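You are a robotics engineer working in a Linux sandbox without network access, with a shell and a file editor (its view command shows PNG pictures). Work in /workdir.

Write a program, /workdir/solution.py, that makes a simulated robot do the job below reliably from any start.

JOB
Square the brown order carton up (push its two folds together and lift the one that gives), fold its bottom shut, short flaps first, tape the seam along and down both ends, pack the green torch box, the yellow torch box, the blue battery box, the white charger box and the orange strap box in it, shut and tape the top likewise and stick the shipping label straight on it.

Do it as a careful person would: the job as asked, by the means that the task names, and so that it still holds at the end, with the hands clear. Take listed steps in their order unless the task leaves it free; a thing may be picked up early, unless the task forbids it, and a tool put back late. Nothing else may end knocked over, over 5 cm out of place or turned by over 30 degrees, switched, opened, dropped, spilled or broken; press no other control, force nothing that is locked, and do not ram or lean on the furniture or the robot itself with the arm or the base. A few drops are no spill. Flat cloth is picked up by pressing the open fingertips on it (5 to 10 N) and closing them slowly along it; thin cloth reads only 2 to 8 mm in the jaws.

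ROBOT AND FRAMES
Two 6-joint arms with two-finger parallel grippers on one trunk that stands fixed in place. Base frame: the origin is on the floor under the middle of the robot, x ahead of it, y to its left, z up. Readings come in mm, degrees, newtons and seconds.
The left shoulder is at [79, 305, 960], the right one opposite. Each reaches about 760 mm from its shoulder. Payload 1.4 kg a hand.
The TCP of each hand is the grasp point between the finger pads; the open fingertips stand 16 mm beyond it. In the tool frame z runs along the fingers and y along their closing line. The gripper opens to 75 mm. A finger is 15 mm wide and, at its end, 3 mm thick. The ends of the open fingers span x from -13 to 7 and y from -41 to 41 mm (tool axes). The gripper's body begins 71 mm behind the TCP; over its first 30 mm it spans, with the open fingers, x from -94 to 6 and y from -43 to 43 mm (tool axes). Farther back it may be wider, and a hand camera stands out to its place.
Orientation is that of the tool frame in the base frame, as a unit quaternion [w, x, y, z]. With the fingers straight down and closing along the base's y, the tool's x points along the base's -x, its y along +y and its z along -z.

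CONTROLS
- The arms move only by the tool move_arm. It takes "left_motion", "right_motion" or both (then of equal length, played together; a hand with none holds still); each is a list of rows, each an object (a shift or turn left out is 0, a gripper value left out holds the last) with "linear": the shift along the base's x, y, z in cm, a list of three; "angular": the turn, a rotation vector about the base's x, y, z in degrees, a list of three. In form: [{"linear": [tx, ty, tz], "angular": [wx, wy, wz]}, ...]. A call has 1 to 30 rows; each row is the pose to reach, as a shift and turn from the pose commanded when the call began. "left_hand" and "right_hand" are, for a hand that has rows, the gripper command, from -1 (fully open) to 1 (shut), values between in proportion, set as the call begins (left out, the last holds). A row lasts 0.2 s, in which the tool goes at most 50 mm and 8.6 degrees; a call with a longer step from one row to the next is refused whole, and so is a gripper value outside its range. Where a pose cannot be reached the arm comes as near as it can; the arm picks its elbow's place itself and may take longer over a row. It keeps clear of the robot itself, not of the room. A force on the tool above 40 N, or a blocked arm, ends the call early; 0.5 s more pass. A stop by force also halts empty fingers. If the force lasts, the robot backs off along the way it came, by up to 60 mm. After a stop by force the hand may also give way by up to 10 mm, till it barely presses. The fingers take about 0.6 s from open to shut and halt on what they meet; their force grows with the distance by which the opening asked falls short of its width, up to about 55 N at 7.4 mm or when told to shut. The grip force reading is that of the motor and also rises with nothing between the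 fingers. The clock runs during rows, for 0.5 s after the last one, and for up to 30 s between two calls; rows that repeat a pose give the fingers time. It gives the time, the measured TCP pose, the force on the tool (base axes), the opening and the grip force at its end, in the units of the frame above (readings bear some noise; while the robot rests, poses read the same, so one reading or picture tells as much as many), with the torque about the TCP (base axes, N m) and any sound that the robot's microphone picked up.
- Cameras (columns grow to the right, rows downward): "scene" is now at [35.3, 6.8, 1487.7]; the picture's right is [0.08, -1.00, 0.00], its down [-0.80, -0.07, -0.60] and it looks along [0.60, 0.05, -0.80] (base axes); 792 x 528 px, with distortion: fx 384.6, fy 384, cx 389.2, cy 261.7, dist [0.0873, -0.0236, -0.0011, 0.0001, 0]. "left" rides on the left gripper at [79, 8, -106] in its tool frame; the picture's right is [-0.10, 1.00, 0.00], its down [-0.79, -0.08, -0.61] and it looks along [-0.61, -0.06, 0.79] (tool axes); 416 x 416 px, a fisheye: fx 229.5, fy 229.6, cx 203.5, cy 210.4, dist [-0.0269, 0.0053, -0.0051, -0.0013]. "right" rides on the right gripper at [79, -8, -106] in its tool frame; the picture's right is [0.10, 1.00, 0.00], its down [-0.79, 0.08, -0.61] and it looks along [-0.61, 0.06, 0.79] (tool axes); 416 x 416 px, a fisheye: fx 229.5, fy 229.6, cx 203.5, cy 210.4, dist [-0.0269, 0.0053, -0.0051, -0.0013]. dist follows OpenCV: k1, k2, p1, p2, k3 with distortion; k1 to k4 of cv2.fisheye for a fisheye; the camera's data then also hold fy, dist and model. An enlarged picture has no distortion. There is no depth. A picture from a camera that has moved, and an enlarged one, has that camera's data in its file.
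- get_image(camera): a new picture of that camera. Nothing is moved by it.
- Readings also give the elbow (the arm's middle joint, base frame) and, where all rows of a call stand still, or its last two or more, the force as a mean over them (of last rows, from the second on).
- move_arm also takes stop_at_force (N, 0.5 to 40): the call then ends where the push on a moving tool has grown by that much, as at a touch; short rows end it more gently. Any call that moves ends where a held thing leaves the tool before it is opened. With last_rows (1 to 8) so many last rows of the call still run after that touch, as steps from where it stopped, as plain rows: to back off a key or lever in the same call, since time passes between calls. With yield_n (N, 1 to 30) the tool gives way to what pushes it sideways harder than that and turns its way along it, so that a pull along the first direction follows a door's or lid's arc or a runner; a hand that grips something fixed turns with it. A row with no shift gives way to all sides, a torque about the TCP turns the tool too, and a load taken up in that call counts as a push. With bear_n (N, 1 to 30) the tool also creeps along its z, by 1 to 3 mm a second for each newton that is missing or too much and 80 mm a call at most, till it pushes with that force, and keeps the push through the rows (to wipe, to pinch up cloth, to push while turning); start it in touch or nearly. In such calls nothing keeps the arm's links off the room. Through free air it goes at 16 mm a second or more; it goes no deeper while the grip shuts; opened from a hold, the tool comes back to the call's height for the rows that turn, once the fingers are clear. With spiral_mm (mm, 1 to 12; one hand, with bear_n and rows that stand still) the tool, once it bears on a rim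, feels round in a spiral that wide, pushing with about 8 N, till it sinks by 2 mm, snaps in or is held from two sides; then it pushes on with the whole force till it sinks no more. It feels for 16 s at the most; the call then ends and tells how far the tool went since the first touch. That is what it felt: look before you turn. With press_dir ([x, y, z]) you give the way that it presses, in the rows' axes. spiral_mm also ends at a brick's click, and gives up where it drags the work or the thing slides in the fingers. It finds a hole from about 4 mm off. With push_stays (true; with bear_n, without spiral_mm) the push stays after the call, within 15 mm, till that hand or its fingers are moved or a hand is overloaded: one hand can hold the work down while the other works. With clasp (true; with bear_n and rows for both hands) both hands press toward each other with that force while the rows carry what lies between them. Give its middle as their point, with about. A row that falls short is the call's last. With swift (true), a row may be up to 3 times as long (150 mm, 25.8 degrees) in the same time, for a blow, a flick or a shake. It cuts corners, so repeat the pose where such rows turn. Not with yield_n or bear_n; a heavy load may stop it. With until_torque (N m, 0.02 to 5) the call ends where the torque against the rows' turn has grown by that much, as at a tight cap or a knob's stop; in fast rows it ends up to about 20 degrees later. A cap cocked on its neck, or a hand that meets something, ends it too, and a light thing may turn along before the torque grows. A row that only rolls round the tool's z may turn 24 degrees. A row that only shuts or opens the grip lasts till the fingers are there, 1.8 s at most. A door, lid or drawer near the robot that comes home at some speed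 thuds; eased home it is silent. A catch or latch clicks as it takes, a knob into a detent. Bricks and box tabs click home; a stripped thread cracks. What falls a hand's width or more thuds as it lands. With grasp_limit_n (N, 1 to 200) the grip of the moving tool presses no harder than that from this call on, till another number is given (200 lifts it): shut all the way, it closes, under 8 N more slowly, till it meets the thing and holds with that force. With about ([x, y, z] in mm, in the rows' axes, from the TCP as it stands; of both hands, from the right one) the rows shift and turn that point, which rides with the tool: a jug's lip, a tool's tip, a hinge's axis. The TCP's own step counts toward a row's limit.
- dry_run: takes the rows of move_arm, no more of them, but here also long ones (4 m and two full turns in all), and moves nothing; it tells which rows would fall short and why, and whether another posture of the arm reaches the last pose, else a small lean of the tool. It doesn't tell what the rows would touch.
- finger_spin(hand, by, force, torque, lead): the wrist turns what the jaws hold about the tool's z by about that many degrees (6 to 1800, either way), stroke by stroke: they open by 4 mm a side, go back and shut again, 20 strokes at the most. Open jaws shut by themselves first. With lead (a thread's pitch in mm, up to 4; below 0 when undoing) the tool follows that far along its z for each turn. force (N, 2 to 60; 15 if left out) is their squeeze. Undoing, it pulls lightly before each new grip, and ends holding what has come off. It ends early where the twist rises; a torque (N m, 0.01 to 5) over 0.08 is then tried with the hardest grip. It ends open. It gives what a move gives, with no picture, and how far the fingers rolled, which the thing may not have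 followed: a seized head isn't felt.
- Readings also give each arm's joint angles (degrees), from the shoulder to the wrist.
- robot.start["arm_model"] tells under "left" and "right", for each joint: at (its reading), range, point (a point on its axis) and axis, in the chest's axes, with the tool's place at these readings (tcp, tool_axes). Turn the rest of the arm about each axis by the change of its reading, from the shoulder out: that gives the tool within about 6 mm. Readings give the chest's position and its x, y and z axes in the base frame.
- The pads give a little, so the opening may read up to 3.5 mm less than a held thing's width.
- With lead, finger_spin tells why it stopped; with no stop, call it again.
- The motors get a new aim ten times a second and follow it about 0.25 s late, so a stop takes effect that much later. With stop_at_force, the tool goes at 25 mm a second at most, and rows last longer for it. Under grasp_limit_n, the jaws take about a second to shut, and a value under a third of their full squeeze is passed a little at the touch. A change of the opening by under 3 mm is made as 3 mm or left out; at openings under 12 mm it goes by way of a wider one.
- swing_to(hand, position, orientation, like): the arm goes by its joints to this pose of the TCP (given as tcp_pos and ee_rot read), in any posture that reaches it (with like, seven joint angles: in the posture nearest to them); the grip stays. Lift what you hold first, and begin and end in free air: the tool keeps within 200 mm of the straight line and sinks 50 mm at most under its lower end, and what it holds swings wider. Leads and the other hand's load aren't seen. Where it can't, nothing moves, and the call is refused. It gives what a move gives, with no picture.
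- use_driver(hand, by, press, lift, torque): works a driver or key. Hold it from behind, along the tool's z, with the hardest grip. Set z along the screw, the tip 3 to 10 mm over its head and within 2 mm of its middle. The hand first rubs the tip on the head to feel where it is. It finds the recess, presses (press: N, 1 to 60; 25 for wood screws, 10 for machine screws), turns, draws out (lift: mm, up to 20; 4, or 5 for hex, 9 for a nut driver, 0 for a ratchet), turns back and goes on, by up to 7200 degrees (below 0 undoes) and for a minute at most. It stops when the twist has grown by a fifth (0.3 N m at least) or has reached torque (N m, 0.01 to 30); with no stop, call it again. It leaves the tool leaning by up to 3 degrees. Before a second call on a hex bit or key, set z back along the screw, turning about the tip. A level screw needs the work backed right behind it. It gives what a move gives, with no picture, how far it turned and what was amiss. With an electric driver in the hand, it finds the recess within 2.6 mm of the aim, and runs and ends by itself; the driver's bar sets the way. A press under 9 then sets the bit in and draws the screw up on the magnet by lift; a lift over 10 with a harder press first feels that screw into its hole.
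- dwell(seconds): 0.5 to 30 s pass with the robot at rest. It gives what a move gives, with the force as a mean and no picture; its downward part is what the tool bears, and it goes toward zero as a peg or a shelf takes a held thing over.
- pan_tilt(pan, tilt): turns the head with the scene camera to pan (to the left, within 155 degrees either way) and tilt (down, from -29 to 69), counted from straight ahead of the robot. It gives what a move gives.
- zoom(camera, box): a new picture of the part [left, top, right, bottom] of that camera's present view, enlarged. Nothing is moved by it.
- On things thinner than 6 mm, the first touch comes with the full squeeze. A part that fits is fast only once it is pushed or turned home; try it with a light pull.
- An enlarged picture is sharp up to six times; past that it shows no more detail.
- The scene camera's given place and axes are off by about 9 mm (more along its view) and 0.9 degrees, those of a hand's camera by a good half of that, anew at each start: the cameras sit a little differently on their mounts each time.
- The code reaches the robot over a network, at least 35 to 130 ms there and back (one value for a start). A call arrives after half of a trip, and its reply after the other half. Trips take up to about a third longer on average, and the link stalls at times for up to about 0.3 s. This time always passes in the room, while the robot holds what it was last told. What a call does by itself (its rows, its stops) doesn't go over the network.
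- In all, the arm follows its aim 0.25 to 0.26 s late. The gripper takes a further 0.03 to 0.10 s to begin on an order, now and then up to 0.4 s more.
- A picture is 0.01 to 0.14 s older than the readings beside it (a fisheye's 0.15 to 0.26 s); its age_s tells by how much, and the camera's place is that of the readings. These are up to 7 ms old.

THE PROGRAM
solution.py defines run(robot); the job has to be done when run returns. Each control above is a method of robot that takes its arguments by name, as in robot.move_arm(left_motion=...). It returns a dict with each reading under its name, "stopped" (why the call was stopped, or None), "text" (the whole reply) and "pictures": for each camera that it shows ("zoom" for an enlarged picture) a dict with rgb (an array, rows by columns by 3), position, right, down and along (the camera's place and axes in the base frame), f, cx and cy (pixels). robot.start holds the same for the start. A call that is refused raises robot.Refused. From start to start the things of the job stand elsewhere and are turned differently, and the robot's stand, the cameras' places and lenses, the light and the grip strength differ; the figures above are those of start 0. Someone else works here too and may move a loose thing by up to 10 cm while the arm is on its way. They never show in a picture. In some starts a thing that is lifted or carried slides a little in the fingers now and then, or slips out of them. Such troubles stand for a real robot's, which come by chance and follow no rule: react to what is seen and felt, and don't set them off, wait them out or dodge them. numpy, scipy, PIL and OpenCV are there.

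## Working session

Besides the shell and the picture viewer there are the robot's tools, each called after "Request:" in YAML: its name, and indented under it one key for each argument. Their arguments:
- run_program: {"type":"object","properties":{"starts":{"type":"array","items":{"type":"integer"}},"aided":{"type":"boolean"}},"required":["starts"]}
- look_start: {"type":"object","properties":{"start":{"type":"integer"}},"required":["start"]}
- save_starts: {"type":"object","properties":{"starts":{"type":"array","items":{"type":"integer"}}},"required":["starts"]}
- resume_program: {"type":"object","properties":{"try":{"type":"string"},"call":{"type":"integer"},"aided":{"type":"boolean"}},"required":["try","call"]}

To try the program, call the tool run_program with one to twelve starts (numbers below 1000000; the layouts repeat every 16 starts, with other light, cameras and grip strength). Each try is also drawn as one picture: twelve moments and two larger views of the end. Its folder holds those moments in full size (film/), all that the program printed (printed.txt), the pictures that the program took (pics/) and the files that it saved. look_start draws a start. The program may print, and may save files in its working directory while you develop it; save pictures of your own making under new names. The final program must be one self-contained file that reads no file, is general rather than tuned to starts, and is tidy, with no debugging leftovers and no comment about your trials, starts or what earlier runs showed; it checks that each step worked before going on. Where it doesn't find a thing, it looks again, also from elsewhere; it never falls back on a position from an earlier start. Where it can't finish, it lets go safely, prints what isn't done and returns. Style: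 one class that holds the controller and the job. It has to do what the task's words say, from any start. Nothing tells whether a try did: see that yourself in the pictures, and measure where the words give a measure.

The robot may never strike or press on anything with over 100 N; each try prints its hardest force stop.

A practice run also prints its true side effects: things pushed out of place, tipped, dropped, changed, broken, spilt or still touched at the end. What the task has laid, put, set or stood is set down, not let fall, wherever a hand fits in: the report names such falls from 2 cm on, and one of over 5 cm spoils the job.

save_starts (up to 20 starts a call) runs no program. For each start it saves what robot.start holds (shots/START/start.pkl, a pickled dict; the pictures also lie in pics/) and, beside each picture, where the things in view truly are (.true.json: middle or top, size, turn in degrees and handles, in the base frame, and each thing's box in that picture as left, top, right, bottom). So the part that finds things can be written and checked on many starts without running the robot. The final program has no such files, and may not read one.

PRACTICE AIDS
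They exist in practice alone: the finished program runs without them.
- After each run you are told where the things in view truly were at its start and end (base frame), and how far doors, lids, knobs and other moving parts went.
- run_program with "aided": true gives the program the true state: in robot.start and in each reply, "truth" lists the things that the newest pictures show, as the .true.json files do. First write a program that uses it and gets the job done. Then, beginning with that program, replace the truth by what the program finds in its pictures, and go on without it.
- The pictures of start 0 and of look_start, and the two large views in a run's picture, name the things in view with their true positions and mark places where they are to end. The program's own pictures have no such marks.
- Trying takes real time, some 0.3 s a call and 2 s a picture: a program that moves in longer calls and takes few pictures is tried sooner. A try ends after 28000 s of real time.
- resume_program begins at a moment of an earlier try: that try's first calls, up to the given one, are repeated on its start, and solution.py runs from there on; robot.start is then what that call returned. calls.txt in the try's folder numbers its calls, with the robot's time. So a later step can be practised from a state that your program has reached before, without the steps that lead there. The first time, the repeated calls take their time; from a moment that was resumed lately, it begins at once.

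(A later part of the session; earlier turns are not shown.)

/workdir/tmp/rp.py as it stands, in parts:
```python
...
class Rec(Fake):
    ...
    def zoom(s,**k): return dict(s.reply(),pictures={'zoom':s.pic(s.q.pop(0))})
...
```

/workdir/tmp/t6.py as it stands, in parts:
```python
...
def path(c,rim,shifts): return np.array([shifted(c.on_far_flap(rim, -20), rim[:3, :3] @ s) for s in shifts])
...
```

Request:
run_program:
  starts: [2034,2035,2037,2038,2039,2041,2042,2043,2044,2052,2056]
  aided: false

```text
start 2034: the program ran to its end; ended at 1222 s after 598 calls; force stops 0; side effects: none; picture: runs/173_start2034/film.png
truly, at the start (base frame, mm): green torch box middle [382.0, 493.0, 776.0], turned 100.0 degrees; brown order carton inside top [408.0, 226.0, 833.0], turned -80.0 degrees; yellow torch box middle [471.0, 509.0, 776.0], turned 100.0 degrees; blue battery box middle [559.0, 472.0, 759.0], turned 100.0 degrees; white charger box middle [540.0, 575.0, 765.0], turned 100.0 degrees; orange strap box middle [618.0, 536.0, 760.0], turned 100.0 degrees; shipping label middle [568.0, -322.0, 823.0], turned -95.0 degrees; brown order carton back bottom flap middle [388.0, 40.0, 752.0], turned to 0.0 degrees (shut 90.0, open 0.0); brown order carton back wall middle [480.0, 56.0, 752.0], turned to 178.0 degrees (shut 90.0, open 0.0); brown order carton front bottom flap middle [357.0, 217.0, 742.0], turned to 0.0 degrees (shut 90.0, open 0.0); brown order carton left bottom flap middle [355.0, 252.0, 749.0], turned to 0.0 degrees (shut 90.0, open 0.0); red tape gun middle [515.0, -161.0, 777.0], turned -5.0 degrees; brown order carton back top flap middle [573.0, 72.0, 752.0], turned to 0.0 degrees (shut 90.0, open 0.0);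 brown order carton left wall middle [443.0, 268.0, 749.0], turned to 2.0 degrees (shut 90.0, open 0.0); packing tools board middle [509.0, -247.0, 744.0], turned -95.0 degrees; brown order carton front top flap middle [542.0, 249.0, 742.0], turned to 0.0 degrees (shut 90.0, open 0.0)
truly, at the end (base frame, mm): brown order carton middle [546.0, 71.0, 790.0], turned -82.0 degrees; green torch box middle [516.0, 65.0, 775.0], turned 98.0 degrees; brown order carton inside top [455.0, 58.0, 748.0], turned -82.0 degrees; yellow torch box middle [394.0, 48.0, 775.0], turned 98.0 degrees; blue battery box middle [461.0, 11.0, 758.0], turned 101.0 degrees; white charger box middle [447.0, 101.0, 764.0], turned 98.0 degrees; orange strap box middle [463.0, 7.0, 781.0], turned -78.0 degrees; shipping label middle [414.0, 53.0, 840.0], turned 8.0 degrees
truly, parts that move: brown order carton back bottom flap turns from 90 (shut) to 0 (open) degrees: 0 at the start, -14.3 to 90.3 on the way, 90 at the end; brown order carton back wall turns from 90 (shut) to 0 (open) degrees: 178 at the start, 45 to 178 on the way, 91.9 at the end; brown order carton front bottom flap turns from 90 (shut) to 0 (open) degrees: 0 at the start, -12.7 to 90.3 on the way, 90 at the end; brown order carton left bottom flap turns from 90 (shut) to 0 (open) degrees: 0 at the start, 0 to 105.5 on the way, 89.7 at the end; brown order carton back top flap turns from 90 (shut) to 0 (open) degrees: 0 at the start, -11.6 to 90.3 on the way, 90.1 at the end; brown order carton left wall turns from 90 (shut) to 0 (open) degrees: 2 at the start, 2 to 135 on the way, 88.1 at the end; brown order carton front top flap turns from 90 (shut) to 0 (open) degrees: 0 at the start, -14.4 to 90.3 on the way, 90.3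 at the end; brown order carton left top flap turns from 90 (shut) to 0 (open) degrees: 0 at the start, 0 to 99.1 on the way, 90 at the end
The carton is packed, taped and labelled.

start 2035: the program ran to its end; ended at 1234 s after 606 calls; force stops 0; side effects: none; picture: runs/173_start2035/film.png
truly, at the start (base frame, mm): green torch box middle [641.0, 411.0, 776.0], turned -104.0 degrees; brown order carton inside top [487.0, 130.0, 833.0], turned -90.0 degrees; yellow torch box middle [554.0, 433.0, 776.0], turned -104.0 degrees; blue battery box middle [489.0, 503.0, 759.0], turned -104.0 degrees; white charger box middle [464.0, 402.0, 765.0], turned -104.0 degrees; orange strap box middle [408.0, 470.0, 760.0], turned -104.0 degrees; shipping label middle [625.0, -410.0, 823.0], turned -90.0 degrees; brown order carton back bottom flap middle [436.0, -50.0, 752.0], turned to 0.0 degrees (shut 90.0, open 0.0); brown order carton right bottom flap middle [440.0, -85.0, 745.0], turned to -0.0 degrees (shut 90.0, open 0.0); brown order carton front bottom flap middle [436.0, 130.0, 742.0], turned to 0.0 degrees (shut 90.0, open 0.0); brown order carton back wall middle [530.0, -50.0, 752.0], turned to 178.0 degrees (shut 90.0, open 0.0); brown order carton left bottom flap middle [439.0, 165.0, 749.0], turned to 0.0 degrees (shut 90.0, open 0.0); brown order carton left wall middle [529.0, 165.0, 749.0], turned to 2.0 degrees (shut 90.0, open 0.0); brown order carton back top flap middle [623.0, -50.0, 752.0], turned to 0.0 degrees (shut 90.0, open 0.0); red tape gun middle [559.0, -254.0, 777.0], turned 0.0 degrees; order board middle [525.0, 440.0, 744.0], turned -104.0 degrees
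truly, at the end (base frame, mm): brown order carton middle [537.0, 9.0, 790.0], turned -88.0 degrees; green torch box middle [507.0, 21.0, 775.0], turned -88.0 degrees; brown order carton inside top [446.0, 6.0, 748.0], turned -88.0 degrees; yellow torch box middle [385.0, -5.0, 775.0], turned 92.0 degrees; blue battery box middle [450.0, -51.0, 758.0], turned 90.0 degrees; white charger box middle [447.0, 36.0, 764.0], turned 87.0 degrees; orange strap box middle [450.0, -53.0, 781.0], turned 91.0 degrees; shipping label middle [406.0, 1.0, 840.0], turned 1.0 degrees
truly, parts that move: brown order carton back bottom flap turns from 90 (shut) to 0 (open) degrees: 0 at the start, -17.9 to 90.3 on the way, 90 at the end; brown order carton right bottom flap turns from 90 (shut) to 0 (open) degrees: -0 at the start, -0 to 113 on the way, 89.7 at the end; brown order carton front bottom flap turns from 90 (shut) to 0 (open) degrees: 0 at the start, -12.6 to 90.3 on the way, 90 at the end; brown order carton back wall turns from 90 (shut) to 0 (open) degrees: 178 at the start, 45 to 178 on the way, 90.6 at the end; brown order carton left bottom flap turns from 90 (shut) to 0 (open) degrees: 0 at the start, 0 to 101.1 on the way, 89.7 at the end; brown order carton left wall turns from 90 (shut) to 0 (open) degrees: 2 at the start, 2 to 135 on the way, 89.4 at the end; brown order carton back top flap turns from 90 (shut) to 0 (open) degrees: 0 at the start, -12 to 90.3 on the way, 90.3 at the end; brown order carton front top flap turns from 90 (shut) to 0 (open) degrees: 0 at the start, -14.5 to 90.3 on the way, 89.8 at the end
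The carton is packed, taped and labelled.

start 2037: the program ran to its end; ended at 1248 s after 619 calls; force stops 0; side effects: none; picture: runs/173_start2037/film.png
truly, at the start (base frame, mm): brown order carton middle [440.0, 131.0, 742.0], turned -71.0 degrees; green torch box middle [596.0, 436.0, 776.0], turned -94.0 degrees; brown order carton inside top [400.0, 117.0, 833.0], turned -71.0 degrees; yellow torch box middle [507.0, 442.0, 776.0], turned -94.0 degrees; blue battery box middle [430.0, 500.0, 759.0], turned -94.0 degrees; white charger box middle [423.0, 396.0, 765.0], turned -94.0 degrees; orange strap box middle [357.0, 453.0, 760.0], turned -94.0 degrees; shipping label middle [575.0, -410.0, 823.0], turned -90.0 degrees; brown order carton front bottom flap middle [351.0, 101.0, 742.0], turned to 0.0 degrees (shut 90.0, open 0.0); brown order carton left bottom flap middle [344.0, 135.0, 749.0], turned to 0.0 degrees (shut 90.0, open 0.0); brown order carton back bottom flap middle [408.0, -70.0, 752.0], turned to 0.0 degrees (shut 90.0, open 0.0); brown order carton left wall middle [429.0, 164.0, 749.0], turned to 2.0 degrees (shut 90.0, open 0.0); brown order carton back wall middle [497.0, -40.0, 752.0], turned to 178.0 degrees (shut 90.0, open 0.0); brown order carton left top flap middle [514.0, 193.0, 749.0], turned to 0.0 degrees (shut 90.0, open 0.0); brown order carton front top flap middle [529.0, 161.0, 742.0], turned to 0.0 degrees (shut 90.0, open 0.0); brown order carton back top flap middle [586.0, -10.0, 752.0], turned to 0.0 degrees (shut 90.0, open 0.0)
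truly, at the end (base frame, mm): brown order carton middle [542.0, 8.0, 790.0], turned -87.0 degrees; green torch box middle [512.0, -5.0, 775.0], turned -87.0 degrees; brown order carton inside top [450.0, 3.0, 748.0], turned -87.0 degrees; yellow torch box middle [389.0, -7.0, 775.0], turned 93.0 degrees; blue battery box middle [454.0, -47.0, 758.0], turned 92.0 degrees; white charger box middle [461.0, 37.0, 764.0], turned 93.0 degrees; orange strap box middle [453.0, -48.0, 781.0], turned 94.0 degrees; shipping label middle [407.0, 2.0, 840.0], turned 3.0 degrees
truly, parts that move: brown order carton front bottom flap turns from 90 (shut) to 0 (open) degrees: 0 at the start, -12.6 to 90.3 on the way, 90 at the end; brown order carton left bottom flap turns from 90 (shut) to 0 (open) degrees: 0 at the start, 0 to 103.2 on the way, 89.7 at the end; brown order carton back bottom flap turns from 90 (shut) to 0 (open) degrees: 0 at the start, -14.7 to 90.3 on the way, 90 at the end; brown order carton left wall turns from 90 (shut) to 0 (open) degrees: 2 at the start, 2 to 135 on the way, 90.8 at the end; brown order carton back wall turns from 90 (shut) to 0 (open) degrees: 178 at the start, 45 to 178 on the way, 89.2 at the end; brown order carton left top flap turns from 90 (shut) to 0 (open) degrees: 0 at the start, 0 to 100.1 on the way, 90 at the end; brown order carton front top flap turns from 90 (shut) to 0 (open) degrees: 0 at the start, -14.3 to 90.3 on the way, 89.8 at the end; brown order carton back top flap turns from 90 (shut) to 0 (open) degrees: 0 at the start, -13.4 to 90.3 on the way, 90.2 at the end
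Trouble in trying to pack the white box: stopped in row 23 (left hand): the held thing left the tool; the commanded pose is now the measured one
The carton is packed, taped and labelled.

start 2038: the program ran to its end; ended at 1205 s after 593 calls; force stops 0; side effects: none; picture: runs/173_start2038/film.png
truly, at the start (base frame, mm): brown order carton middle [403.0, 85.0, 742.0], turned -77.0 degrees; green torch box middle [328.0, 423.0, 776.0], turned 72.0 degrees; brown order carton inside top [362.0, 75.0, 833.0], turned -77.0 degrees; yellow torch box middle [413.0, 395.0, 776.0], turned 72.0 degrees; blue battery box middle [474.0, 321.0, 759.0], turned 72.0 degrees; white charger box middle [505.0, 420.0, 765.0], turned 72.0 degrees; orange strap box middle [556.0, 350.0, 760.0], turned 72.0 degrees; shipping label middle [518.0, -467.0, 823.0], turned -93.0 degrees; brown order carton front bottom flap middle [312.0, 64.0, 742.0], turned to 0.0 degrees (shut 90.0, open 0.0); brown order carton back bottom flap middle [352.0, -112.0, 752.0], turned to 0.0 degrees (shut 90.0, open 0.0); brown order carton left bottom flap middle [307.0, 99.0, 749.0], turned to 0.0 degrees (shut 90.0, open 0.0); brown order carton back wall middle [444.0, -90.0, 752.0], turned to 178.0 degrees (shut 90.0, open 0.0); brown order carton left wall middle [395.0, 119.0, 749.0], turned to 2.0 degrees (shut 90.0, open 0.0); brown order carton front top flap middle [494.0, 106.0, 742.0], turned to 0.0 degrees (shut 90.0, open 0.0); brown order carton left top flap middle [482.0, 140.0, 749.0], turned to 0.0 degrees (shut 90.0, open 0.0); brown order carton back top flap middle [535.0, -69.0, 752.0], turned to 0.0 degrees (shut 90.0, open 0.0)
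truly, at the end (base frame, mm): brown order carton middle [531.0, 1.0, 790.0], turned -86.0 degrees; green torch box middle [501.0, 4.0, 775.0], turned -86.0 degrees; brown order carton inside top [439.0, -6.0, 748.0], turned -86.0 degrees; yellow torch box middle [378.0, -7.0, 775.0], turned -86.0 degrees; white charger box middle [438.0, 40.0, 764.0], turned -88.0 degrees; orange strap box middle [443.0, -40.0, 781.0], turned 93.0 degrees; shipping label middle [402.0, -5.0, 840.0], turned 3.0 degrees
truly, parts that move: brown order carton front bottom flap turns from 90 (shut) to 0 (open) degrees: 0 at the start, -12.4 to 90.3 on the way, 90 at the end; brown order carton back bottom flap turns from 90 (shut) to 0 (open) degrees: 0 at the start, -13.7 to 90.3 on the way, 90 at the end; brown order carton left bottom flap turns from 90 (shut) to 0 (open) degrees: 0 at the start, 0 to 106.6 on the way, 89.7 at the end; brown order carton back wall turns from 90 (shut) to 0 (open) degrees: 178 at the start, 45 to 178 on the way, 88.7 at the end; brown order carton left wall turns from 90 (shut) to 0 (open) degrees: 2 at the start, 2 to 135 on the way, 91.3 at the end; brown order carton front top flap turns from 90 (shut) to 0 (open) degrees: 0 at the start, -16.3 to 90.3 on the way, 90.3 at the end; brown order carton left top flap turns from 90 (shut) to 0 (open) degrees: 0 at the start, 0 to 104.3 on the way, 90 at the end; brown order carton back top flap turns from 90 (shut) to 0 (open) degrees: 0 at the start, -11.7 to 90.3 on the way, 90.2 at the end
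The carton is packed, taped and labelled.

start 2039: the program ran to its end; ended at 1435 s after 703 calls; force stops 0; side effects: none; picture: runs/173_start2039/film.png
truly, at the start (base frame, mm): green torch box middle [537.0, 411.0, 776.0], turned 97.0 degrees; brown order carton inside top [394.0, 126.0, 833.0], turned -81.0 degrees; yellow torch box middle [626.0, 421.0, 776.0], turned 97.0 degrees; blue battery box middle [712.0, 379.0, 759.0], turned 97.0 degrees; white charger box middle [699.0, 483.0, 765.0], turned 97.0 degrees; orange strap box middle [775.0, 439.0, 760.0], turned 97.0 degrees; shipping label middle [559.0, -421.0, 823.0], turned -95.0 degrees; brown order carton back bottom flap middle [372.0, -60.0, 752.0], turned to 0.0 degrees (shut 90.0, open 0.0); brown order carton front bottom flap middle [343.0, 118.0, 742.0], turned to 0.0 degrees (shut 90.0, open 0.0); brown order carton left bottom flap middle [342.0, 153.0, 749.0], turned to 0.0 degrees (shut 90.0, open 0.0); brown order carton back wall middle [464.0, -45.0, 752.0], turned to 178.0 degrees (shut 90.0, open 0.0); brown order carton left wall middle [431.0, 167.0, 749.0], turned to 2.0 degrees (shut 90.0, open 0.0); brown order carton back top flap middle [557.0, -31.0, 752.0], turned to 0.0 degrees (shut 90.0, open 0.0); brown order carton front top flap middle [529.0, 147.0, 742.0], turned to 0.0 degrees (shut 90.0, open 0.0); brown order carton left top flap middle [519.0, 181.0, 749.0], turned to 0.0 degrees (shut 90.0, open 0.0); red tape gun middle [507.0, -261.0, 777.0], turned -5.0 degrees
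truly, at the end (base frame, mm): brown order carton middle [529.0, 13.0, 790.0], turned -83.0 degrees; green torch box middle [500.0, -3.0, 775.0], turned 97.0 degrees; brown order carton inside top [438.0, 2.0, 748.0], turned -83.0 degrees; yellow torch box middle [377.0, -15.0, 775.0], turned 97.0 degrees; blue battery box middle [448.0, -54.0, 758.0], turned -82.0 degrees; white charger box middle [432.0, 31.0, 766.0], turned 97.0 degrees; orange strap box middle [442.0, -56.0, 787.0], turned 96.0 degrees; shipping label middle [400.0, -1.0, 840.0], turned 6.0 degrees
truly, parts that move: brown order carton back bottom flap turns from 90 (shut) to 0 (open) degrees: 0 at the start, -16.4 to 90.3 on the way, 90 at the end; brown order carton front bottom flap turns from 90 (shut) to 0 (open) degrees: 0 at the start, -13.1 to 90.3 on the way, 90 at the end; brown order carton left bottom flap turns from 90 (shut) to 0 (open) degrees: 0 at the start, 0 to 102.9 on the way, 89.7 at the end; brown order carton back wall turns from 90 (shut) to 0 (open) degrees: 178 at the start, 45 to 178 on the way, 90.3 at the end; brown order carton left wall turns from 90 (shut) to 0 (open) degrees: 2 at the start, 2 to 135 on the way, 89.7 at the end; brown order carton back top flap turns from 90 (shut) to 0 (open) degrees: 0 at the start, -13.6 to 90.3 on the way, 90.2 at the end; brown order carton front top flap turns from 90 (shut) to 0 (open) degrees: 0 at the start, -14.7 to 90.3 on the way, 90 at the end; brown order carton left top flap turns from 90 (shut) to 0 (open) degrees: 0 at the start, 0 to 101 on the way, 90 at the end
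The carton is packed, taped and labelled.

start 2041: the program ran to its end; ended at 1250 s after 611 calls; force stops 0; side effects: none; picture: runs/173_start2041/film.png
truly, at the start (base frame, mm): brown order carton middle [399.0, 126.0, 742.0], turned -87.0 degrees; green torch box middle [551.0, 374.0, 776.0], turned -129.0 degrees; brown order carton inside top [357.0, 124.0, 833.0], turned -87.0 degrees; yellow torch box middle [480.0, 430.0, 776.0], turned -129.0 degrees; blue battery box middle [450.0, 521.0, 759.0], turned -129.0 degrees; white charger box middle [385.0, 439.0, 765.0], turned -129.0 degrees; orange strap box middle [363.0, 524.0, 760.0], turned -129.0 degrees; shipping label middle [488.0, -412.0, 823.0], turned -83.0 degrees; red tape gun middle [404.0, -266.0, 777.0], turned 7.0 degrees; packing tools board middle [416.0, -350.0, 744.0], turned -83.0 degrees; label feeder middle [514.0, -409.0, 785.0], turned -83.0 degrees; order board middle [457.0, 449.0, 744.0], turned -129.0 degrees; brown order carton right bottom flap middle [319.0, -93.0, 745.0], turned to -0.0 degrees (shut 90.0, open 0.0); brown order carton back bottom flap middle [314.0, -58.0, 752.0], turned to 0.0 degrees (shut 90.0, open 0.0); brown order carton left bottom flap middle [308.0, 157.0, 749.0], turned to 0.0 degrees (shut 90.0, open 0.0); brown order carton left wall middle [397.0, 161.0, 749.0], turned to 2.0 degrees (shut 90.0, open 0.0)
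truly, at the end (base frame, mm): brown order carton middle [547.0, 8.0, 790.0], turned -88.0 degrees; green torch box middle [517.0, -16.0, 775.0], turned 92.0 degrees; brown order carton inside top [455.0, 4.0, 748.0], turned -88.0 degrees; yellow torch box middle [394.0, -15.0, 775.0], turned 92.0 degrees; blue battery box middle [458.0, -42.0, 757.0], turned 91.0 degrees; white charger box middle [453.0, 41.0, 764.0], turned 93.0 degrees; orange strap box middle [458.0, -27.0, 801.0], turned 58.0 degrees; shipping label middle [415.0, 0.0, 843.0], turned 1.0 degrees
truly, parts that move: brown order carton right bottom flap turns from 90 (shut) to 0 (open) degrees: -0 at the start, -0 to 102.8 on the way, 89.6 at the end; brown order carton back bottom flap turns from 90 (shut) to 0 (open) degrees: 0 at the start, -15.2 to 90.3 on the way, 89.9 at the end; brown order carton left bottom flap turns from 90 (shut) to 0 (open) degrees: 0 at the start, 0 to 102.6 on the way, 89.7 at the end; brown order carton left wall turns from 90 (shut) to 0 (open) degrees: 2 at the start, 2 to 135 on the way, 88.4 at the end; brown order carton back wall turns from 90 (shut) to 0 (open) degrees: 178 at the start, 45 to 178 on the way, 91.6 at the end; brown order carton back top flap turns from 90 (shut) to 0 (open) degrees: 0 at the start, -12.8 to 87.7 on the way, 86.7 at the end; brown order carton front bottom flap turns from 90 (shut) to 0 (open) degrees: 0 at the start, -13.1 to 90.3 on the way, 89.6 at the end; brown order carton left top flap turns from 90 (shut) to 0 (open) degrees: 0 at the start, 0 to 101.4 on the way, 89.7 at the end
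Trouble in trying to pack the orange box: stopped in row 5 (left hand): the held thing left the tool; the commanded pose is now the measured one
The carton is packed, taped and labelled.

start 2042: the program ran to its end; ended at 1256 s after 611 calls; force stops 0; side effects: none; picture: runs/173_start2042/film.png
truly, at the start (base frame, mm): green torch box middle [430.0, 571.0, 776.0], turned 71.0 degrees; brown order carton inside top [461.0, 220.0, 833.0], turned -78.0 degrees; yellow torch box middle [515.0, 542.0, 776.0], turned 71.0 degrees; blue battery box middle [574.0, 467.0, 759.0], turned 71.0 degrees; white charger box middle [608.0, 565.0, 765.0], turned 71.0 degrees; orange strap box middle [657.0, 493.0, 760.0], turned 71.0 degrees; shipping label middle [631.0, -324.0, 823.0], turned -91.0 degrees; brown order carton back bottom flap middle [448.0, 33.0, 752.0], turned to 0.0 degrees (shut 90.0, open 0.0); brown order carton right bottom flap middle [459.0, 0.0, 745.0], turned to -0.0 degrees (shut 90.0, open 0.0); brown order carton front bottom flap middle [411.0, 209.0, 742.0], turned to 0.0 degrees (shut 90.0, open 0.0); brown order carton left bottom flap middle [407.0, 244.0, 749.0], turned to 0.0 degrees (shut 90.0, open 0.0); brown order carton back wall middle [540.0, 53.0, 752.0], turned to 178.0 degrees (shut 90.0, open 0.0); brown order carton left wall middle [495.0, 263.0, 749.0], turned to 2.0 degrees (shut 90.0, open 0.0); red tape gun middle [568.0, -167.0, 777.0], turned -1.0 degrees; brown order carton back top flap middle [632.0, 73.0, 752.0], turned to 0.0 degrees (shut 90.0, open 0.0)
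truly, at the end (base frame, mm): brown order carton middle [547.0, 45.0, 790.0], turned -85.0 degrees; green torch box middle [518.0, 37.0, 775.0], turned -85.0 degrees; brown order carton inside top [456.0, 38.0, 748.0], turned -85.0 degrees; yellow torch box middle [396.0, 8.0, 775.0], turned -85.0 degrees; blue battery box middle [458.0, -9.0, 758.0], turned -86.0 degrees; white charger box middle [452.0, 87.0, 764.0], turned 95.0 degrees; orange strap box middle [458.0, -8.0, 781.0], turned 95.0 degrees; shipping label middle [408.0, 34.0, 840.0], turned 5.0 degrees
truly, parts that move: brown order carton back bottom flap turns from 90 (shut) to 0 (open) degrees: 0 at the start, -14.6 to 90.3 on the way, 90 at the end; brown order carton right bottom flap turns from 90 (shut) to 0 (open) degrees: -0 at the start, -0 to 107.7 on the way, 89.7 at the end; brown order carton front bottom flap turns from 90 (shut) to 0 (open) degrees: 0 at the start, -13.9 to 90.3 on the way, 90 at the end; brown order carton left bottom flap turns from 90 (shut) to 0 (open) degrees: 0 at the start, 0 to 105 on the way, 89.7 at the end; brown order carton back wall turns from 90 (shut) to 0 (open) degrees: 178 at the start, 45 to 178 on the way, 89.8 at the end; brown order carton left wall turns from 90 (shut) to 0 (open) degrees: 2 at the start, 2 to 135 on the way, 90.2 at the end; brown order carton back top flap turns from 90 (shut) to 0 (open) degrees: 0 at the start, -12.2 to 90.3 on the way, 89.9 at the end; brown order carton front top flap turns from 90 (shut) to 0 (open) degrees: 0 at the start, -14.4 to 90.3 on the way, 90.3 at the end
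The carton is packed, taped and labelled.

start 2043: the program ran to its end; ended at 1254 s after 612 calls; force stops 0; side effects: none; picture: runs/173_start2043/film.png
truly, at the start (base frame, mm): green torch box middle [569.0, 613.0, 776.0], turned 5.0 degrees; brown order carton inside top [474.0, 174.0, 833.0], turned -91.0 degrees; yellow torch box middle [576.0, 523.0, 776.0], turned 5.0 degrees; blue battery box middle [531.0, 439.0, 759.0], turned 5.0 degrees; white charger box middle [635.0, 448.0, 765.0], turned 5.0 degrees; orange strap box middle [589.0, 373.0, 760.0], turned 5.0 degrees; shipping label middle [563.0, -381.0, 823.0], turned -96.0 degrees; brown order carton back bottom flap middle [419.0, -5.0, 752.0], turned to 0.0 degrees (shut 90.0, open 0.0); brown order carton front bottom flap middle [423.0, 175.0, 742.0], turned to 0.0 degrees (shut 90.0, open 0.0); brown order carton back wall middle [513.0, -6.0, 752.0], turned to 178.0 degrees (shut 90.0, open 0.0); brown order carton left bottom flap middle [427.0, 210.0, 749.0], turned to 0.0 degrees (shut 90.0, open 0.0); brown order carton left wall middle [517.0, 209.0, 749.0], turned to 2.0 degrees (shut 90.0, open 0.0); brown order carton back top flap middle [607.0, -8.0, 752.0], turned to 0.0 degrees (shut 90.0, open 0.0); red tape gun middle [512.0, -220.0, 777.0], turned -6.0 degrees; brown order carton front top flap middle [610.0, 172.0, 742.0], turned to 0.0 degrees (shut 90.0, open 0.0); brown order carton left top flap middle [607.0, 207.0, 749.0], turned to 0.0 degrees (shut 90.0, open 0.0)
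truly, at the end (base frame, mm): brown order carton middle [542.0, 10.0, 790.0], turned -91.0 degrees; green torch box middle [512.0, -16.0, 775.0], turned -91.0 degrees; brown order carton inside top [450.0, 13.0, 748.0], turned -91.0 degrees; yellow torch box middle [388.0, -14.0, 775.0], turned -91.0 degrees; blue battery box middle [448.0, -35.0, 758.0], turned -89.0 degrees; white charger box middle [453.0, 60.0, 764.0], turned -94.0 degrees; orange strap box middle [450.0, -38.0, 781.0], turned -89.0 degrees; shipping label middle [413.0, 14.0, 840.0], turned -2.0 degrees
truly, parts that move: brown order carton back bottom flap turns from 90 (shut) to 0 (open) degrees: 0 at the start, -16.1 to 90.3 on the way, 90 at the end; brown order carton front bottom flap turns from 90 (shut) to 0 (open) degrees: 0 at the start, -14.1 to 90.3 on the way, 90 at the end; brown order carton back wall turns from 90 (shut) to 0 (open) degrees: 178 at the start, 45 to 178 on the way, 90.9 at the end; brown order carton left bottom flap turns from 90 (shut) to 0 (open) degrees: 0 at the start, 0 to 105 on the way, 89.7 at the end; brown order carton left wall turns from 90 (shut) to 0 (open) degrees: 2 at the start, 2 to 135 on the way, 89.1 at the end; brown order carton back top flap turns from 90 (shut) to 0 (open) degrees: 0 at the start, -13.6 to 90.3 on the way, 90 at the end; brown order carton front top flap turns from 90 (shut) to 0 (open) degrees: 0 at the start, -16.6 to 90.3 on the way, 90.3 at the end; brown order carton left top flap turns from 90 (shut) to 0 (open) degrees: 0 at the start, 0 to 97.6 on the way, 90 at the end
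The carton is packed, taped and labelled.

start 2044: the program ran to its end; ended at 1226 s after 590 calls; force stops 0; side effects: none; picture: runs/173_start2044/film.png
truly, at the start (base frame, mm): green torch box middle [554.0, 423.0, 776.0], turned -79.0 degrees; brown order carton inside top [372.0, 85.0, 833.0], turned -101.0 degrees; yellow torch box middle [466.0, 405.0, 776.0], turned -79.0 degrees; blue battery box middle [377.0, 440.0, 759.0], turned -79.0 degrees; white charger box middle [398.0, 338.0, 765.0], turned -79.0 degrees; orange strap box middle [319.0, 375.0, 760.0], turned -79.0 degrees; shipping label middle [529.0, -464.0, 823.0], turned -92.0 degrees; red tape gun middle [468.0, -307.0, 777.0], turned -2.0 degrees; packing tools board middle [466.0, -392.0, 744.0], turned -92.0 degrees; label feeder middle [555.0, -465.0, 785.0], turned -92.0 degrees; brown order carton right wall middle [372.0, -135.0, 745.0], turned to 2.0 degrees (shut 90.0, open 0.0); brown order carton right bottom flap middle [284.0, -117.0, 745.0], turned to -0.0 degrees (shut 90.0, open 0.0); brown order carton back wall middle [378.0, -100.0, 752.0], turned to 178.0 degrees (shut 90.0, open 0.0); brown order carton back bottom flap middle [286.0, -82.0, 752.0], turned to 0.0 degrees (shut 90.0, open 0.0); brown order carton back top flap middle [471.0, -118.0, 752.0], turned to 0.0 degrees (shut 90.0, open 0.0); order board middle [436.0, 399.0, 744.0], turned -79.0 degrees
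truly, at the end (base frame, mm): brown order carton middle [543.0, 3.0, 790.0], turned -85.0 degrees; green torch box middle [514.0, -1.0, 775.0], turned -85.0 degrees; brown order carton inside top [452.0, -5.0, 748.0], turned -85.0 degrees; yellow torch box middle [391.0, -12.0, 775.0], turned 95.0 degrees; blue battery box middle [456.0, -52.0, 758.0], turned 94.0 degrees; white charger box middle [452.0, 37.0, 764.0], turned 94.0 degrees; orange strap box middle [456.0, -50.0, 781.0], turned 95.0 degrees; shipping label middle [412.0, -10.0, 840.0], turned 4.0 degrees
truly, parts that move: brown order carton right wall turns from 90 (shut) to 0 (open) degrees: 2 at the start, 2 to 135 on the way, 90.6 at the end; brown order carton right bottom flap turns from 90 (shut) to 0 (open) degrees: -0 at the start, -0 to 110.5 on the way, 89.7 at the end; brown order carton back wall turns from 90 (shut) to 0 (open) degrees: 178 at the start, 45 to 178 on the way, 89.4 at the end; brown order carton back bottom flap turns from 90 (shut) to 0 (open) degrees: 0 at the start, -15.2 to 90.3 on the way, 90 at the end; brown order carton back top flap turns from 90 (shut) to 0 (open) degrees: 0 at the start, -12.4 to 90.3 on the way, 90.1 at the end; brown order carton front top flap turns from 90 (shut) to 0 (open) degrees: 0 at the start, -14.5 to 90.3 on the way, 90.3 at the end; brown order carton left wall turns from 90 (shut) to 0 (open) degrees: 2 at the start, 2 to 135 on the way, 90.6 at the end; brown order carton left top flap turns from 90 (shut) to 0 (open) degrees: 0 at the start, 0 to 99.9 on the way, 90 at the end
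The carton is packed, taped and labelled.

start 2052: the program ran to its end; ended at 1399 s after 667 calls; force stops 1, the hardest at 40 N; side effects: none; picture: runs/173_start2052/film.png
truly, at the start (base frame, mm): green torch box middle [758.0, 443.0, 776.0], turned -66.0 degrees; brown order carton inside top [467.0, 76.0, 833.0], turned -86.0 degrees; yellow torch box middle [676.0, 406.0, 776.0], turned -66.0 degrees; blue battery box middle [582.0, 420.0, 759.0], turned -66.0 degrees; white charger box middle [625.0, 325.0, 765.0], turned -66.0 degrees; orange strap box middle [539.0, 344.0, 760.0], turned -66.0 degrees; shipping label middle [552.0, -481.0, 823.0], turned -97.0 degrees; brown order carton back bottom flap middle [430.0, -108.0, 752.0], turned to 0.0 degrees (shut 90.0, open 0.0); brown order carton front bottom flap middle [416.0, 71.0, 742.0], turned to 0.0 degrees (shut 90.0, open 0.0); brown order carton left bottom flap middle [417.0, 107.0, 749.0], turned to 0.0 degrees (shut 90.0, open 0.0); brown order carton back wall middle [523.0, -101.0, 752.0], turned to 178.0 degrees (shut 90.0, open 0.0); brown order carton left wall middle [507.0, 114.0, 749.0], turned to 2.0 degrees (shut 90.0, open 0.0); brown order carton back top flap middle [617.0, -93.0, 752.0], turned to 0.0 degrees (shut 90.0, open 0.0); brown order carton front top flap middle [603.0, 86.0, 742.0], turned to 0.0 degrees (shut 90.0, open 0.0); brown order carton left top flap middle [596.0, 121.0, 749.0], turned to 0.0 degrees (shut 90.0, open 0.0); red tape gun middle [504.0, -318.0, 777.0], turned -7.0 degrees
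truly, at the end (base frame, mm): brown order carton middle [545.0, 8.0, 790.0], turned -91.0 degrees; brown order carton inside top [453.0, 9.0, 748.0], turned -91.0 degrees; yellow torch box middle [391.0, 7.0, 775.0], turned 90.0 degrees; blue battery box middle [449.0, -32.0, 758.0], turned -89.0 degrees; white charger box middle [457.0, 53.0, 764.0], turned -100.0 degrees; orange strap box middle [453.0, -42.0, 781.0], turned 89.0 degrees; shipping label middle [411.0, 7.0, 840.0], turned 0.0 degrees
truly, parts that move: brown order carton back bottom flap turns from 90 (shut) to 0 (open) degrees: 0 at the start, -15.2 to 90.3 on the way, 90 at the end; brown order carton front bottom flap turns from 90 (shut) to 0 (open) degrees: 0 at the start, -13.6 to 90.3 on the way, 90 at the end; brown order carton left bottom flap turns from 90 (shut) to 0 (open) degrees: 0 at the start, 0 to 107.7 on the way, 89.7 at the end; brown order carton back wall turns from 90 (shut) to 0 (open) degrees: 178 at the start, 46 to 178 on the way, 90.7 at the end; brown order carton left wall turns from 90 (shut) to 0 (open) degrees: 2 at the start, 2 to 134 on the way, 89.3 at the end; brown order carton back top flap turns from 90 (shut) to 0 (open) degrees: 0 at the start, -13.4 to 90.3 on the way, 90.1 at the end; brown order carton front top flap turns from 90 (shut) to 0 (open) degrees: 0 at the start, -14.5 to 90.3 on the way, 90.3 at the end; brown order carton left top flap turns from 90 (shut) to 0 (open) degrees: 0 at the start, 0 to 103.5 on the way, 90 at the end
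Trouble in trying to square the carton up: stopped in row 18 (left hand): the force on the tool passed its limit at 40 N (the readings are from after the stop); the commanded pose is now the measured one
Trouble in trying to square the carton up: the carton is not square
The carton is packed, taped and labelled.

start 2056: the program ran to its end; ended at 1424 s after 679 calls; force stops 0; side effects: none; picture: runs/173_start2056/film.png
truly, at the start (base frame, mm): green torch box middle [645.0, 503.0, 776.0], turned -95.0 degrees; brown order carton inside top [377.0, 236.0, 833.0], turned -95.0 degrees; yellow torch box middle [555.0, 511.0, 776.0], turned -95.0 degrees; blue battery box middle [480.0, 570.0, 759.0], turned -95.0 degrees; white charger box middle [471.0, 467.0, 765.0], turned -95.0 degrees; orange strap box middle [405.0, 525.0, 760.0], turned -95.0 degrees; shipping label middle [470.0, -363.0, 823.0], turned -90.0 degrees; brown order carton back bottom flap middle [310.0, 61.0, 752.0], turned to 0.0 degrees (shut 90.0, open 0.0); brown order carton back wall middle [404.0, 53.0, 752.0], turned to 178.0 degrees (shut 90.0, open 0.0); brown order carton front bottom flap middle [326.0, 240.0, 742.0], turned to 0.0 degrees (shut 90.0, open 0.0); brown order carton back top flap middle [497.0, 45.0, 752.0], turned to 0.0 degrees (shut 90.0, open 0.0); brown order carton left bottom flap middle [333.0, 275.0, 749.0], turned to 0.0 degrees (shut 90.0, open 0.0); red tape gun middle [403.0, -208.0, 777.0], turned 0.0 degrees; brown order carton left wall middle [422.0, 267.0, 749.0], turned to 2.0 degrees (shut 90.0, open 0.0); brown order carton front top flap middle [513.0, 224.0, 742.0], turned to 0.0 degrees (shut 90.0, open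 0.0); brown order carton left top flap middle [512.0, 259.0, 749.0], turned to 0.0 degrees (shut 90.0, open 0.0)
truly, at the end (base frame, mm): brown order carton middle [542.0, 3.0, 790.0], turned -92.0 degrees; green torch box middle [509.0, 11.0, 775.0], turned -90.0 degrees; brown order carton inside top [450.0, 6.0, 748.0], turned -92.0 degrees; yellow torch box middle [388.0, 9.0, 775.0], turned -92.0 degrees; blue battery box middle [444.0, -48.0, 758.0], turned 89.0 degrees; white charger box middle [451.0, 45.0, 764.0], turned 89.0 degrees; orange strap box middle [450.0, -47.0, 781.0], turned 89.0 degrees; shipping label middle [409.0, 5.0, 840.0], turned 0.0 degrees
truly, parts that move: brown order carton back bottom flap turns from 90 (shut) to 0 (open) degrees: 0 at the start, -15.7 to 90.3 on the way, 90 at the end; brown order carton back wall turns from 90 (shut) to 0 (open) degrees: 178 at the start, 45 to 178 on the way, 90.3 at the end; brown order carton front bottom flap turns from 90 (shut) to 0 (open) degrees: 0 at the start, -13.5 to 90.3 on the way, 90 at the end; brown order carton back top flap turns from 90 (shut) to 0 (open) degrees: 0 at the start, -13.2 to 90.3 on the way, 90.2 at the end; brown order carton left bottom flap turns from 90 (shut) to 0 (open) degrees: 0 at the start, 0 to 102.2 on the way, 89.7 at the end; brown order carton left wall turns from 90 (shut) to 0 (open) degrees: 2 at the start, 2 to 135 on the way, 89.7 at the end; brown order carton front top flap turns from 90 (shut) to 0 (open) degrees: 0 at the start, -15.1 to 90.3 on the way, 90.2 at the end; brown order carton left top flap turns from 90 (shut) to 0 (open) degrees: 0 at the start, 0 to 99.3 on the way, 90 at the end
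Trouble in trying to pack the green box: stopped in row 5 (left hand): the held thing left the tool; the commanded pose is now the measured one
The carton is packed, taped and labelled.
```

```bash
cd /workdir; cmp solution.py bak/final_173.py && echo same; ls runs/173_start2041/film; python3 - <<'E'
import cv2,glob,numpy as np,os
S=[2034,2035,2037,2038,2039,2041,2042,2043,2044,2052,2056]
T=[]
for s in S:
    im=cv2.imread(f'runs/173_start{s}/film.png')[600:1000,20:620].copy()
    fs=sorted(glob.glob(f'runs/173_start{s}/film/*'))
    last=cv2.imread([f for f in fs if f.endswith(('png','jpg'))][-1])
    h,w=last.shape[:2]; im=cv2.resize(last[int(h*.2):int(h*.85),int(w*.1):int(w*.9)],(500,272),interpolation=cv2.INTER_AREA)
    cv2.putText(im,str(s),(5,22),0,.8,(0,255,255),2); T.append(im)
T.append(np.zeros_like(T[0]))
cv2.imwrite('tmp/s1.png',np.vstack([np.hstack(T[i:i+3]) for i in range(0,12,3)]))
T=[]
for s in S:
    fs=sorted(glob.glob(f'runs/173_start{s}/pics/*zoom.png'),key=lambda f:int(os.path.basename(f).split('_')[0]))
    im=cv2.resize(cv2.imread(fs[-1]),(500,333),interpolation=cv2.INTER_AREA); cv2.putText(im,str(s),(5,22),0,.8,(0,255,255),2); T.append(im)
T.append(np.zeros_like(T[0]))
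cv2.imwrite('tmp/s2.png',np.vstack([np.hstack(T[i:i+3]) for i in range(0,12,3)]))
E
```

```text
same
00_0s.png
01_24s.png
02_48s.png
03_102s.png
04_178s.png
05_292s.png
06_423s.png
07_560s.png
08_692s.png
09_836s.png
10_1037s.png
11_1250s.png
```

View /workdir/tmp/s1.png

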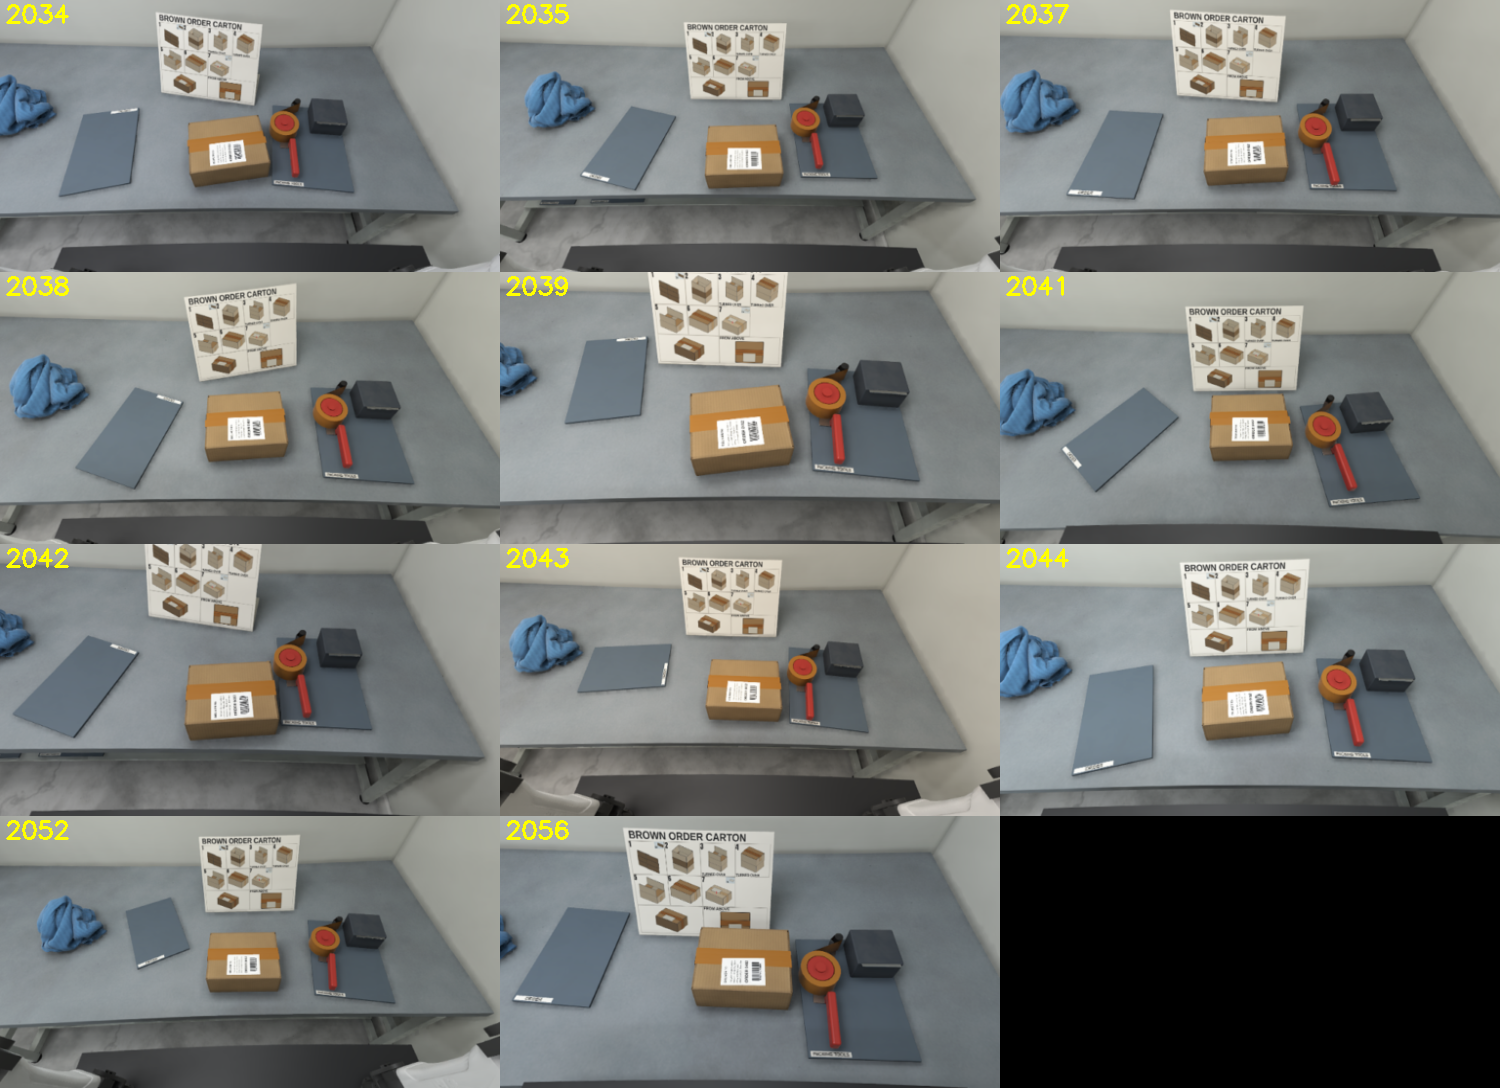

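View /workdir/tmp/s2.png

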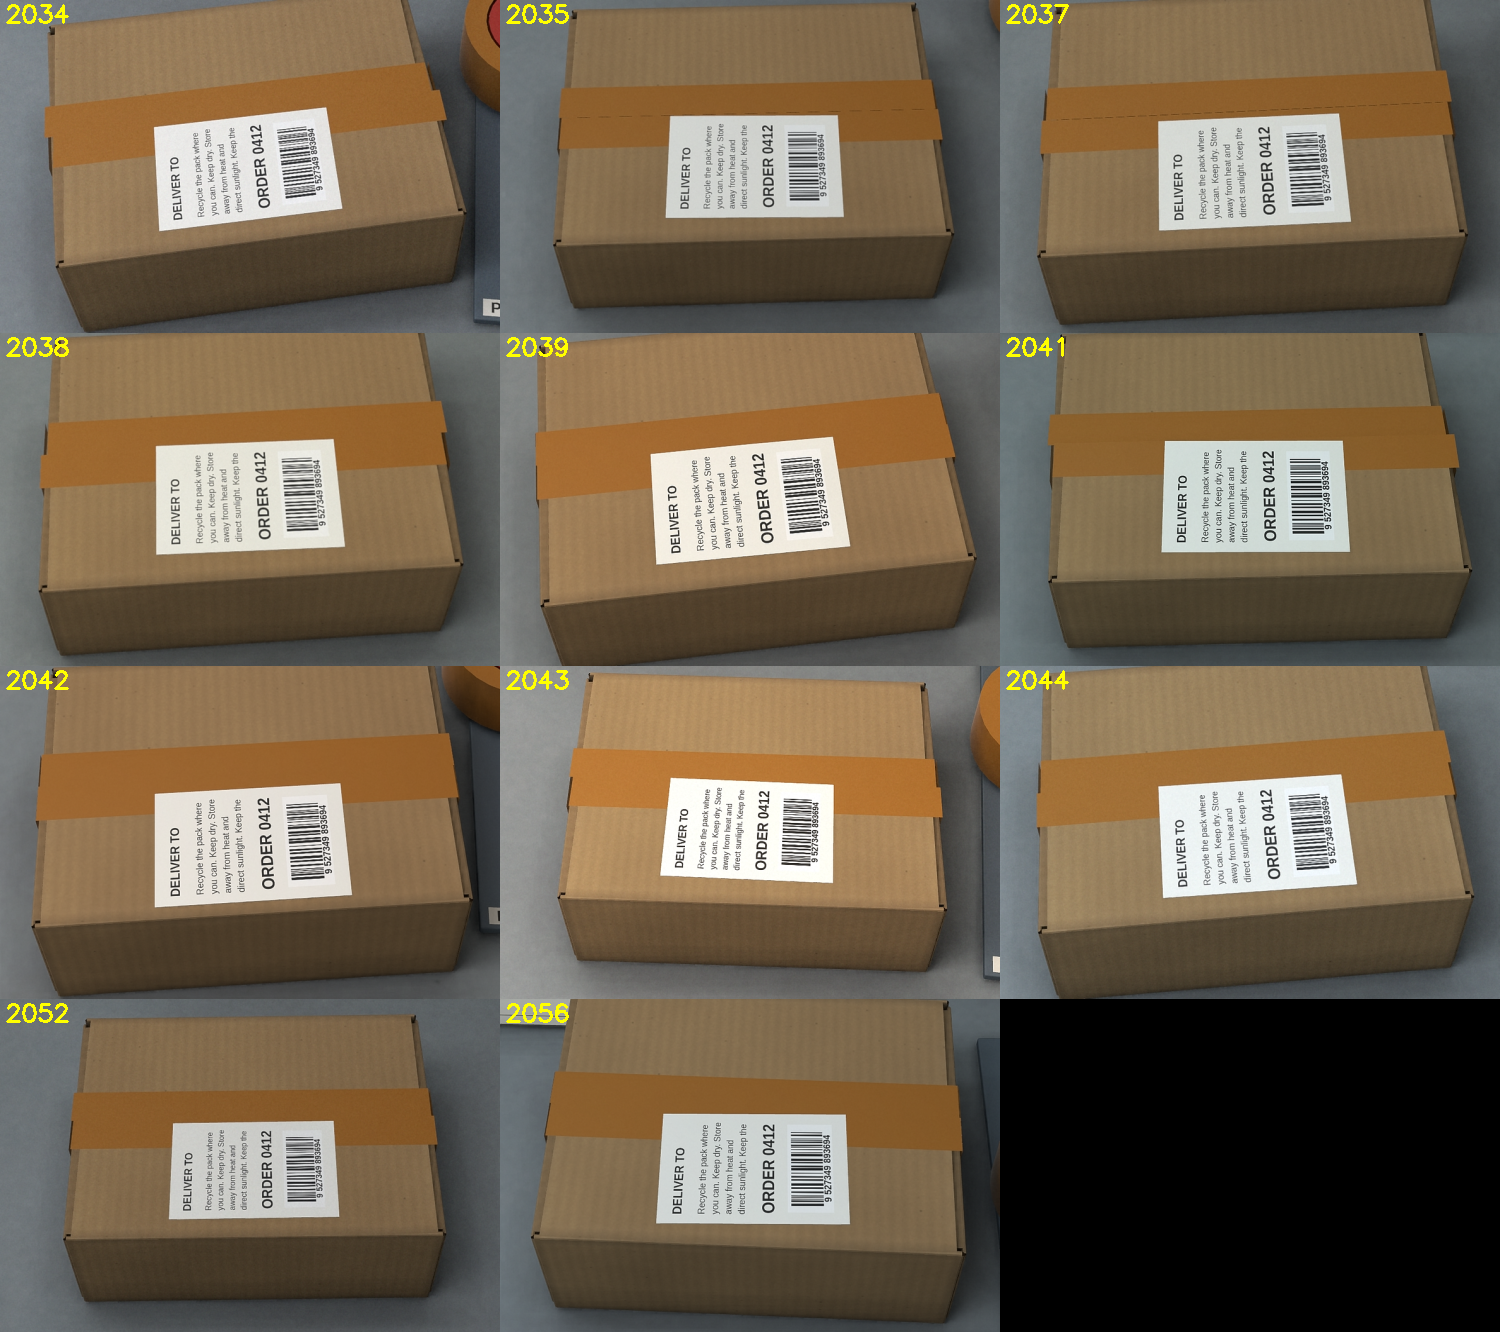

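```bash
cd /workdir; python3 - <<'E'
import cv2,glob,numpy as np,os
rows=[]
for s in (2038,2041,2052):
    fs=sorted(glob.glob(f'runs/173_start{s}/pics/*zoom.png'),key=lambda f:int(os.path.basename(f).split('_')[0]))
    n=len(fs); T=[]
    for f in [fs[int(n*k)] for k in (.56,.6,.63,.66,.69,.72)]:
        im=cv2.resize(cv2.imread(f),(330,220),interpolation=cv2.INTER_AREA); cv2.putText(im,f'{s} '+os.path.basename(f)[:3],(5,18),0,.6,(0,255,255),2); T.append(im)
    rows.append(np.hstack(T))
cv2.imwrite('tmp/s1.png',np.vstack(rows))
E
grep -n -i "trial\|debug\|todo\|start [0-9]\|earlier run\|truth" solution.py; grep -c "^class " solution.py; grep -n "print(" solution.py
```

```text
507:    trials = np.arange(-0.35, 0.35, 0.005)
508:    near = np.abs(values[:, :1] - trials) < 0.025
812:            trials = 12.0 * attempt * self.random.normal(size=(40 if attempt else 1, 12))
813:            bends = trials[(lacks(trials) ** 2).sum(1).argmin()]
912:        found = [max((fitted(view, scores, model, trial, (12, 12, 8), rounds=1) for trial in group), key=cover)
934:        for trial in guesses():
935:            near = self.close_up(vec(*trial[:2], height), radius)
937:            if trial is guess and in_sight(near, model(*guess)) < 0.25 and covered(near, scores[:1], model(*guess)) > -20:
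940:            place = max((fitted(near, scores, model, trial + (0, 0, turn), (8, 8, 4)) for turn in turns),
1100:        for trial in self.search(view, scores, model, height, range(0, 360, 20))[:1]:
1101:            place = max((fitted(view, scores, model, trial + (0, 0, turn), (8, 8, 4)) for turn in (0, 180)),
1124:        trial = max((vec(x, y, 0) for x in range(500, 900, 40) for y in range(-200, 350, 50)), key=lambda place: covered(view, white, model(*place)))
1125:        self.poses['card'] = level(*fitted(view, white, model, trial, (20, 20, 4)))
1
2152:            print(f'The {colour} box has slipped into the carton, where the fingers cannot get at it.')
2348:                print(f'Trouble in trying to {name}: {trouble}')
2357:                print('Not done:', '; '.join(name for name, _ in steps[index:]))
2359:        print('The carton is packed, taped and labelled.')
```

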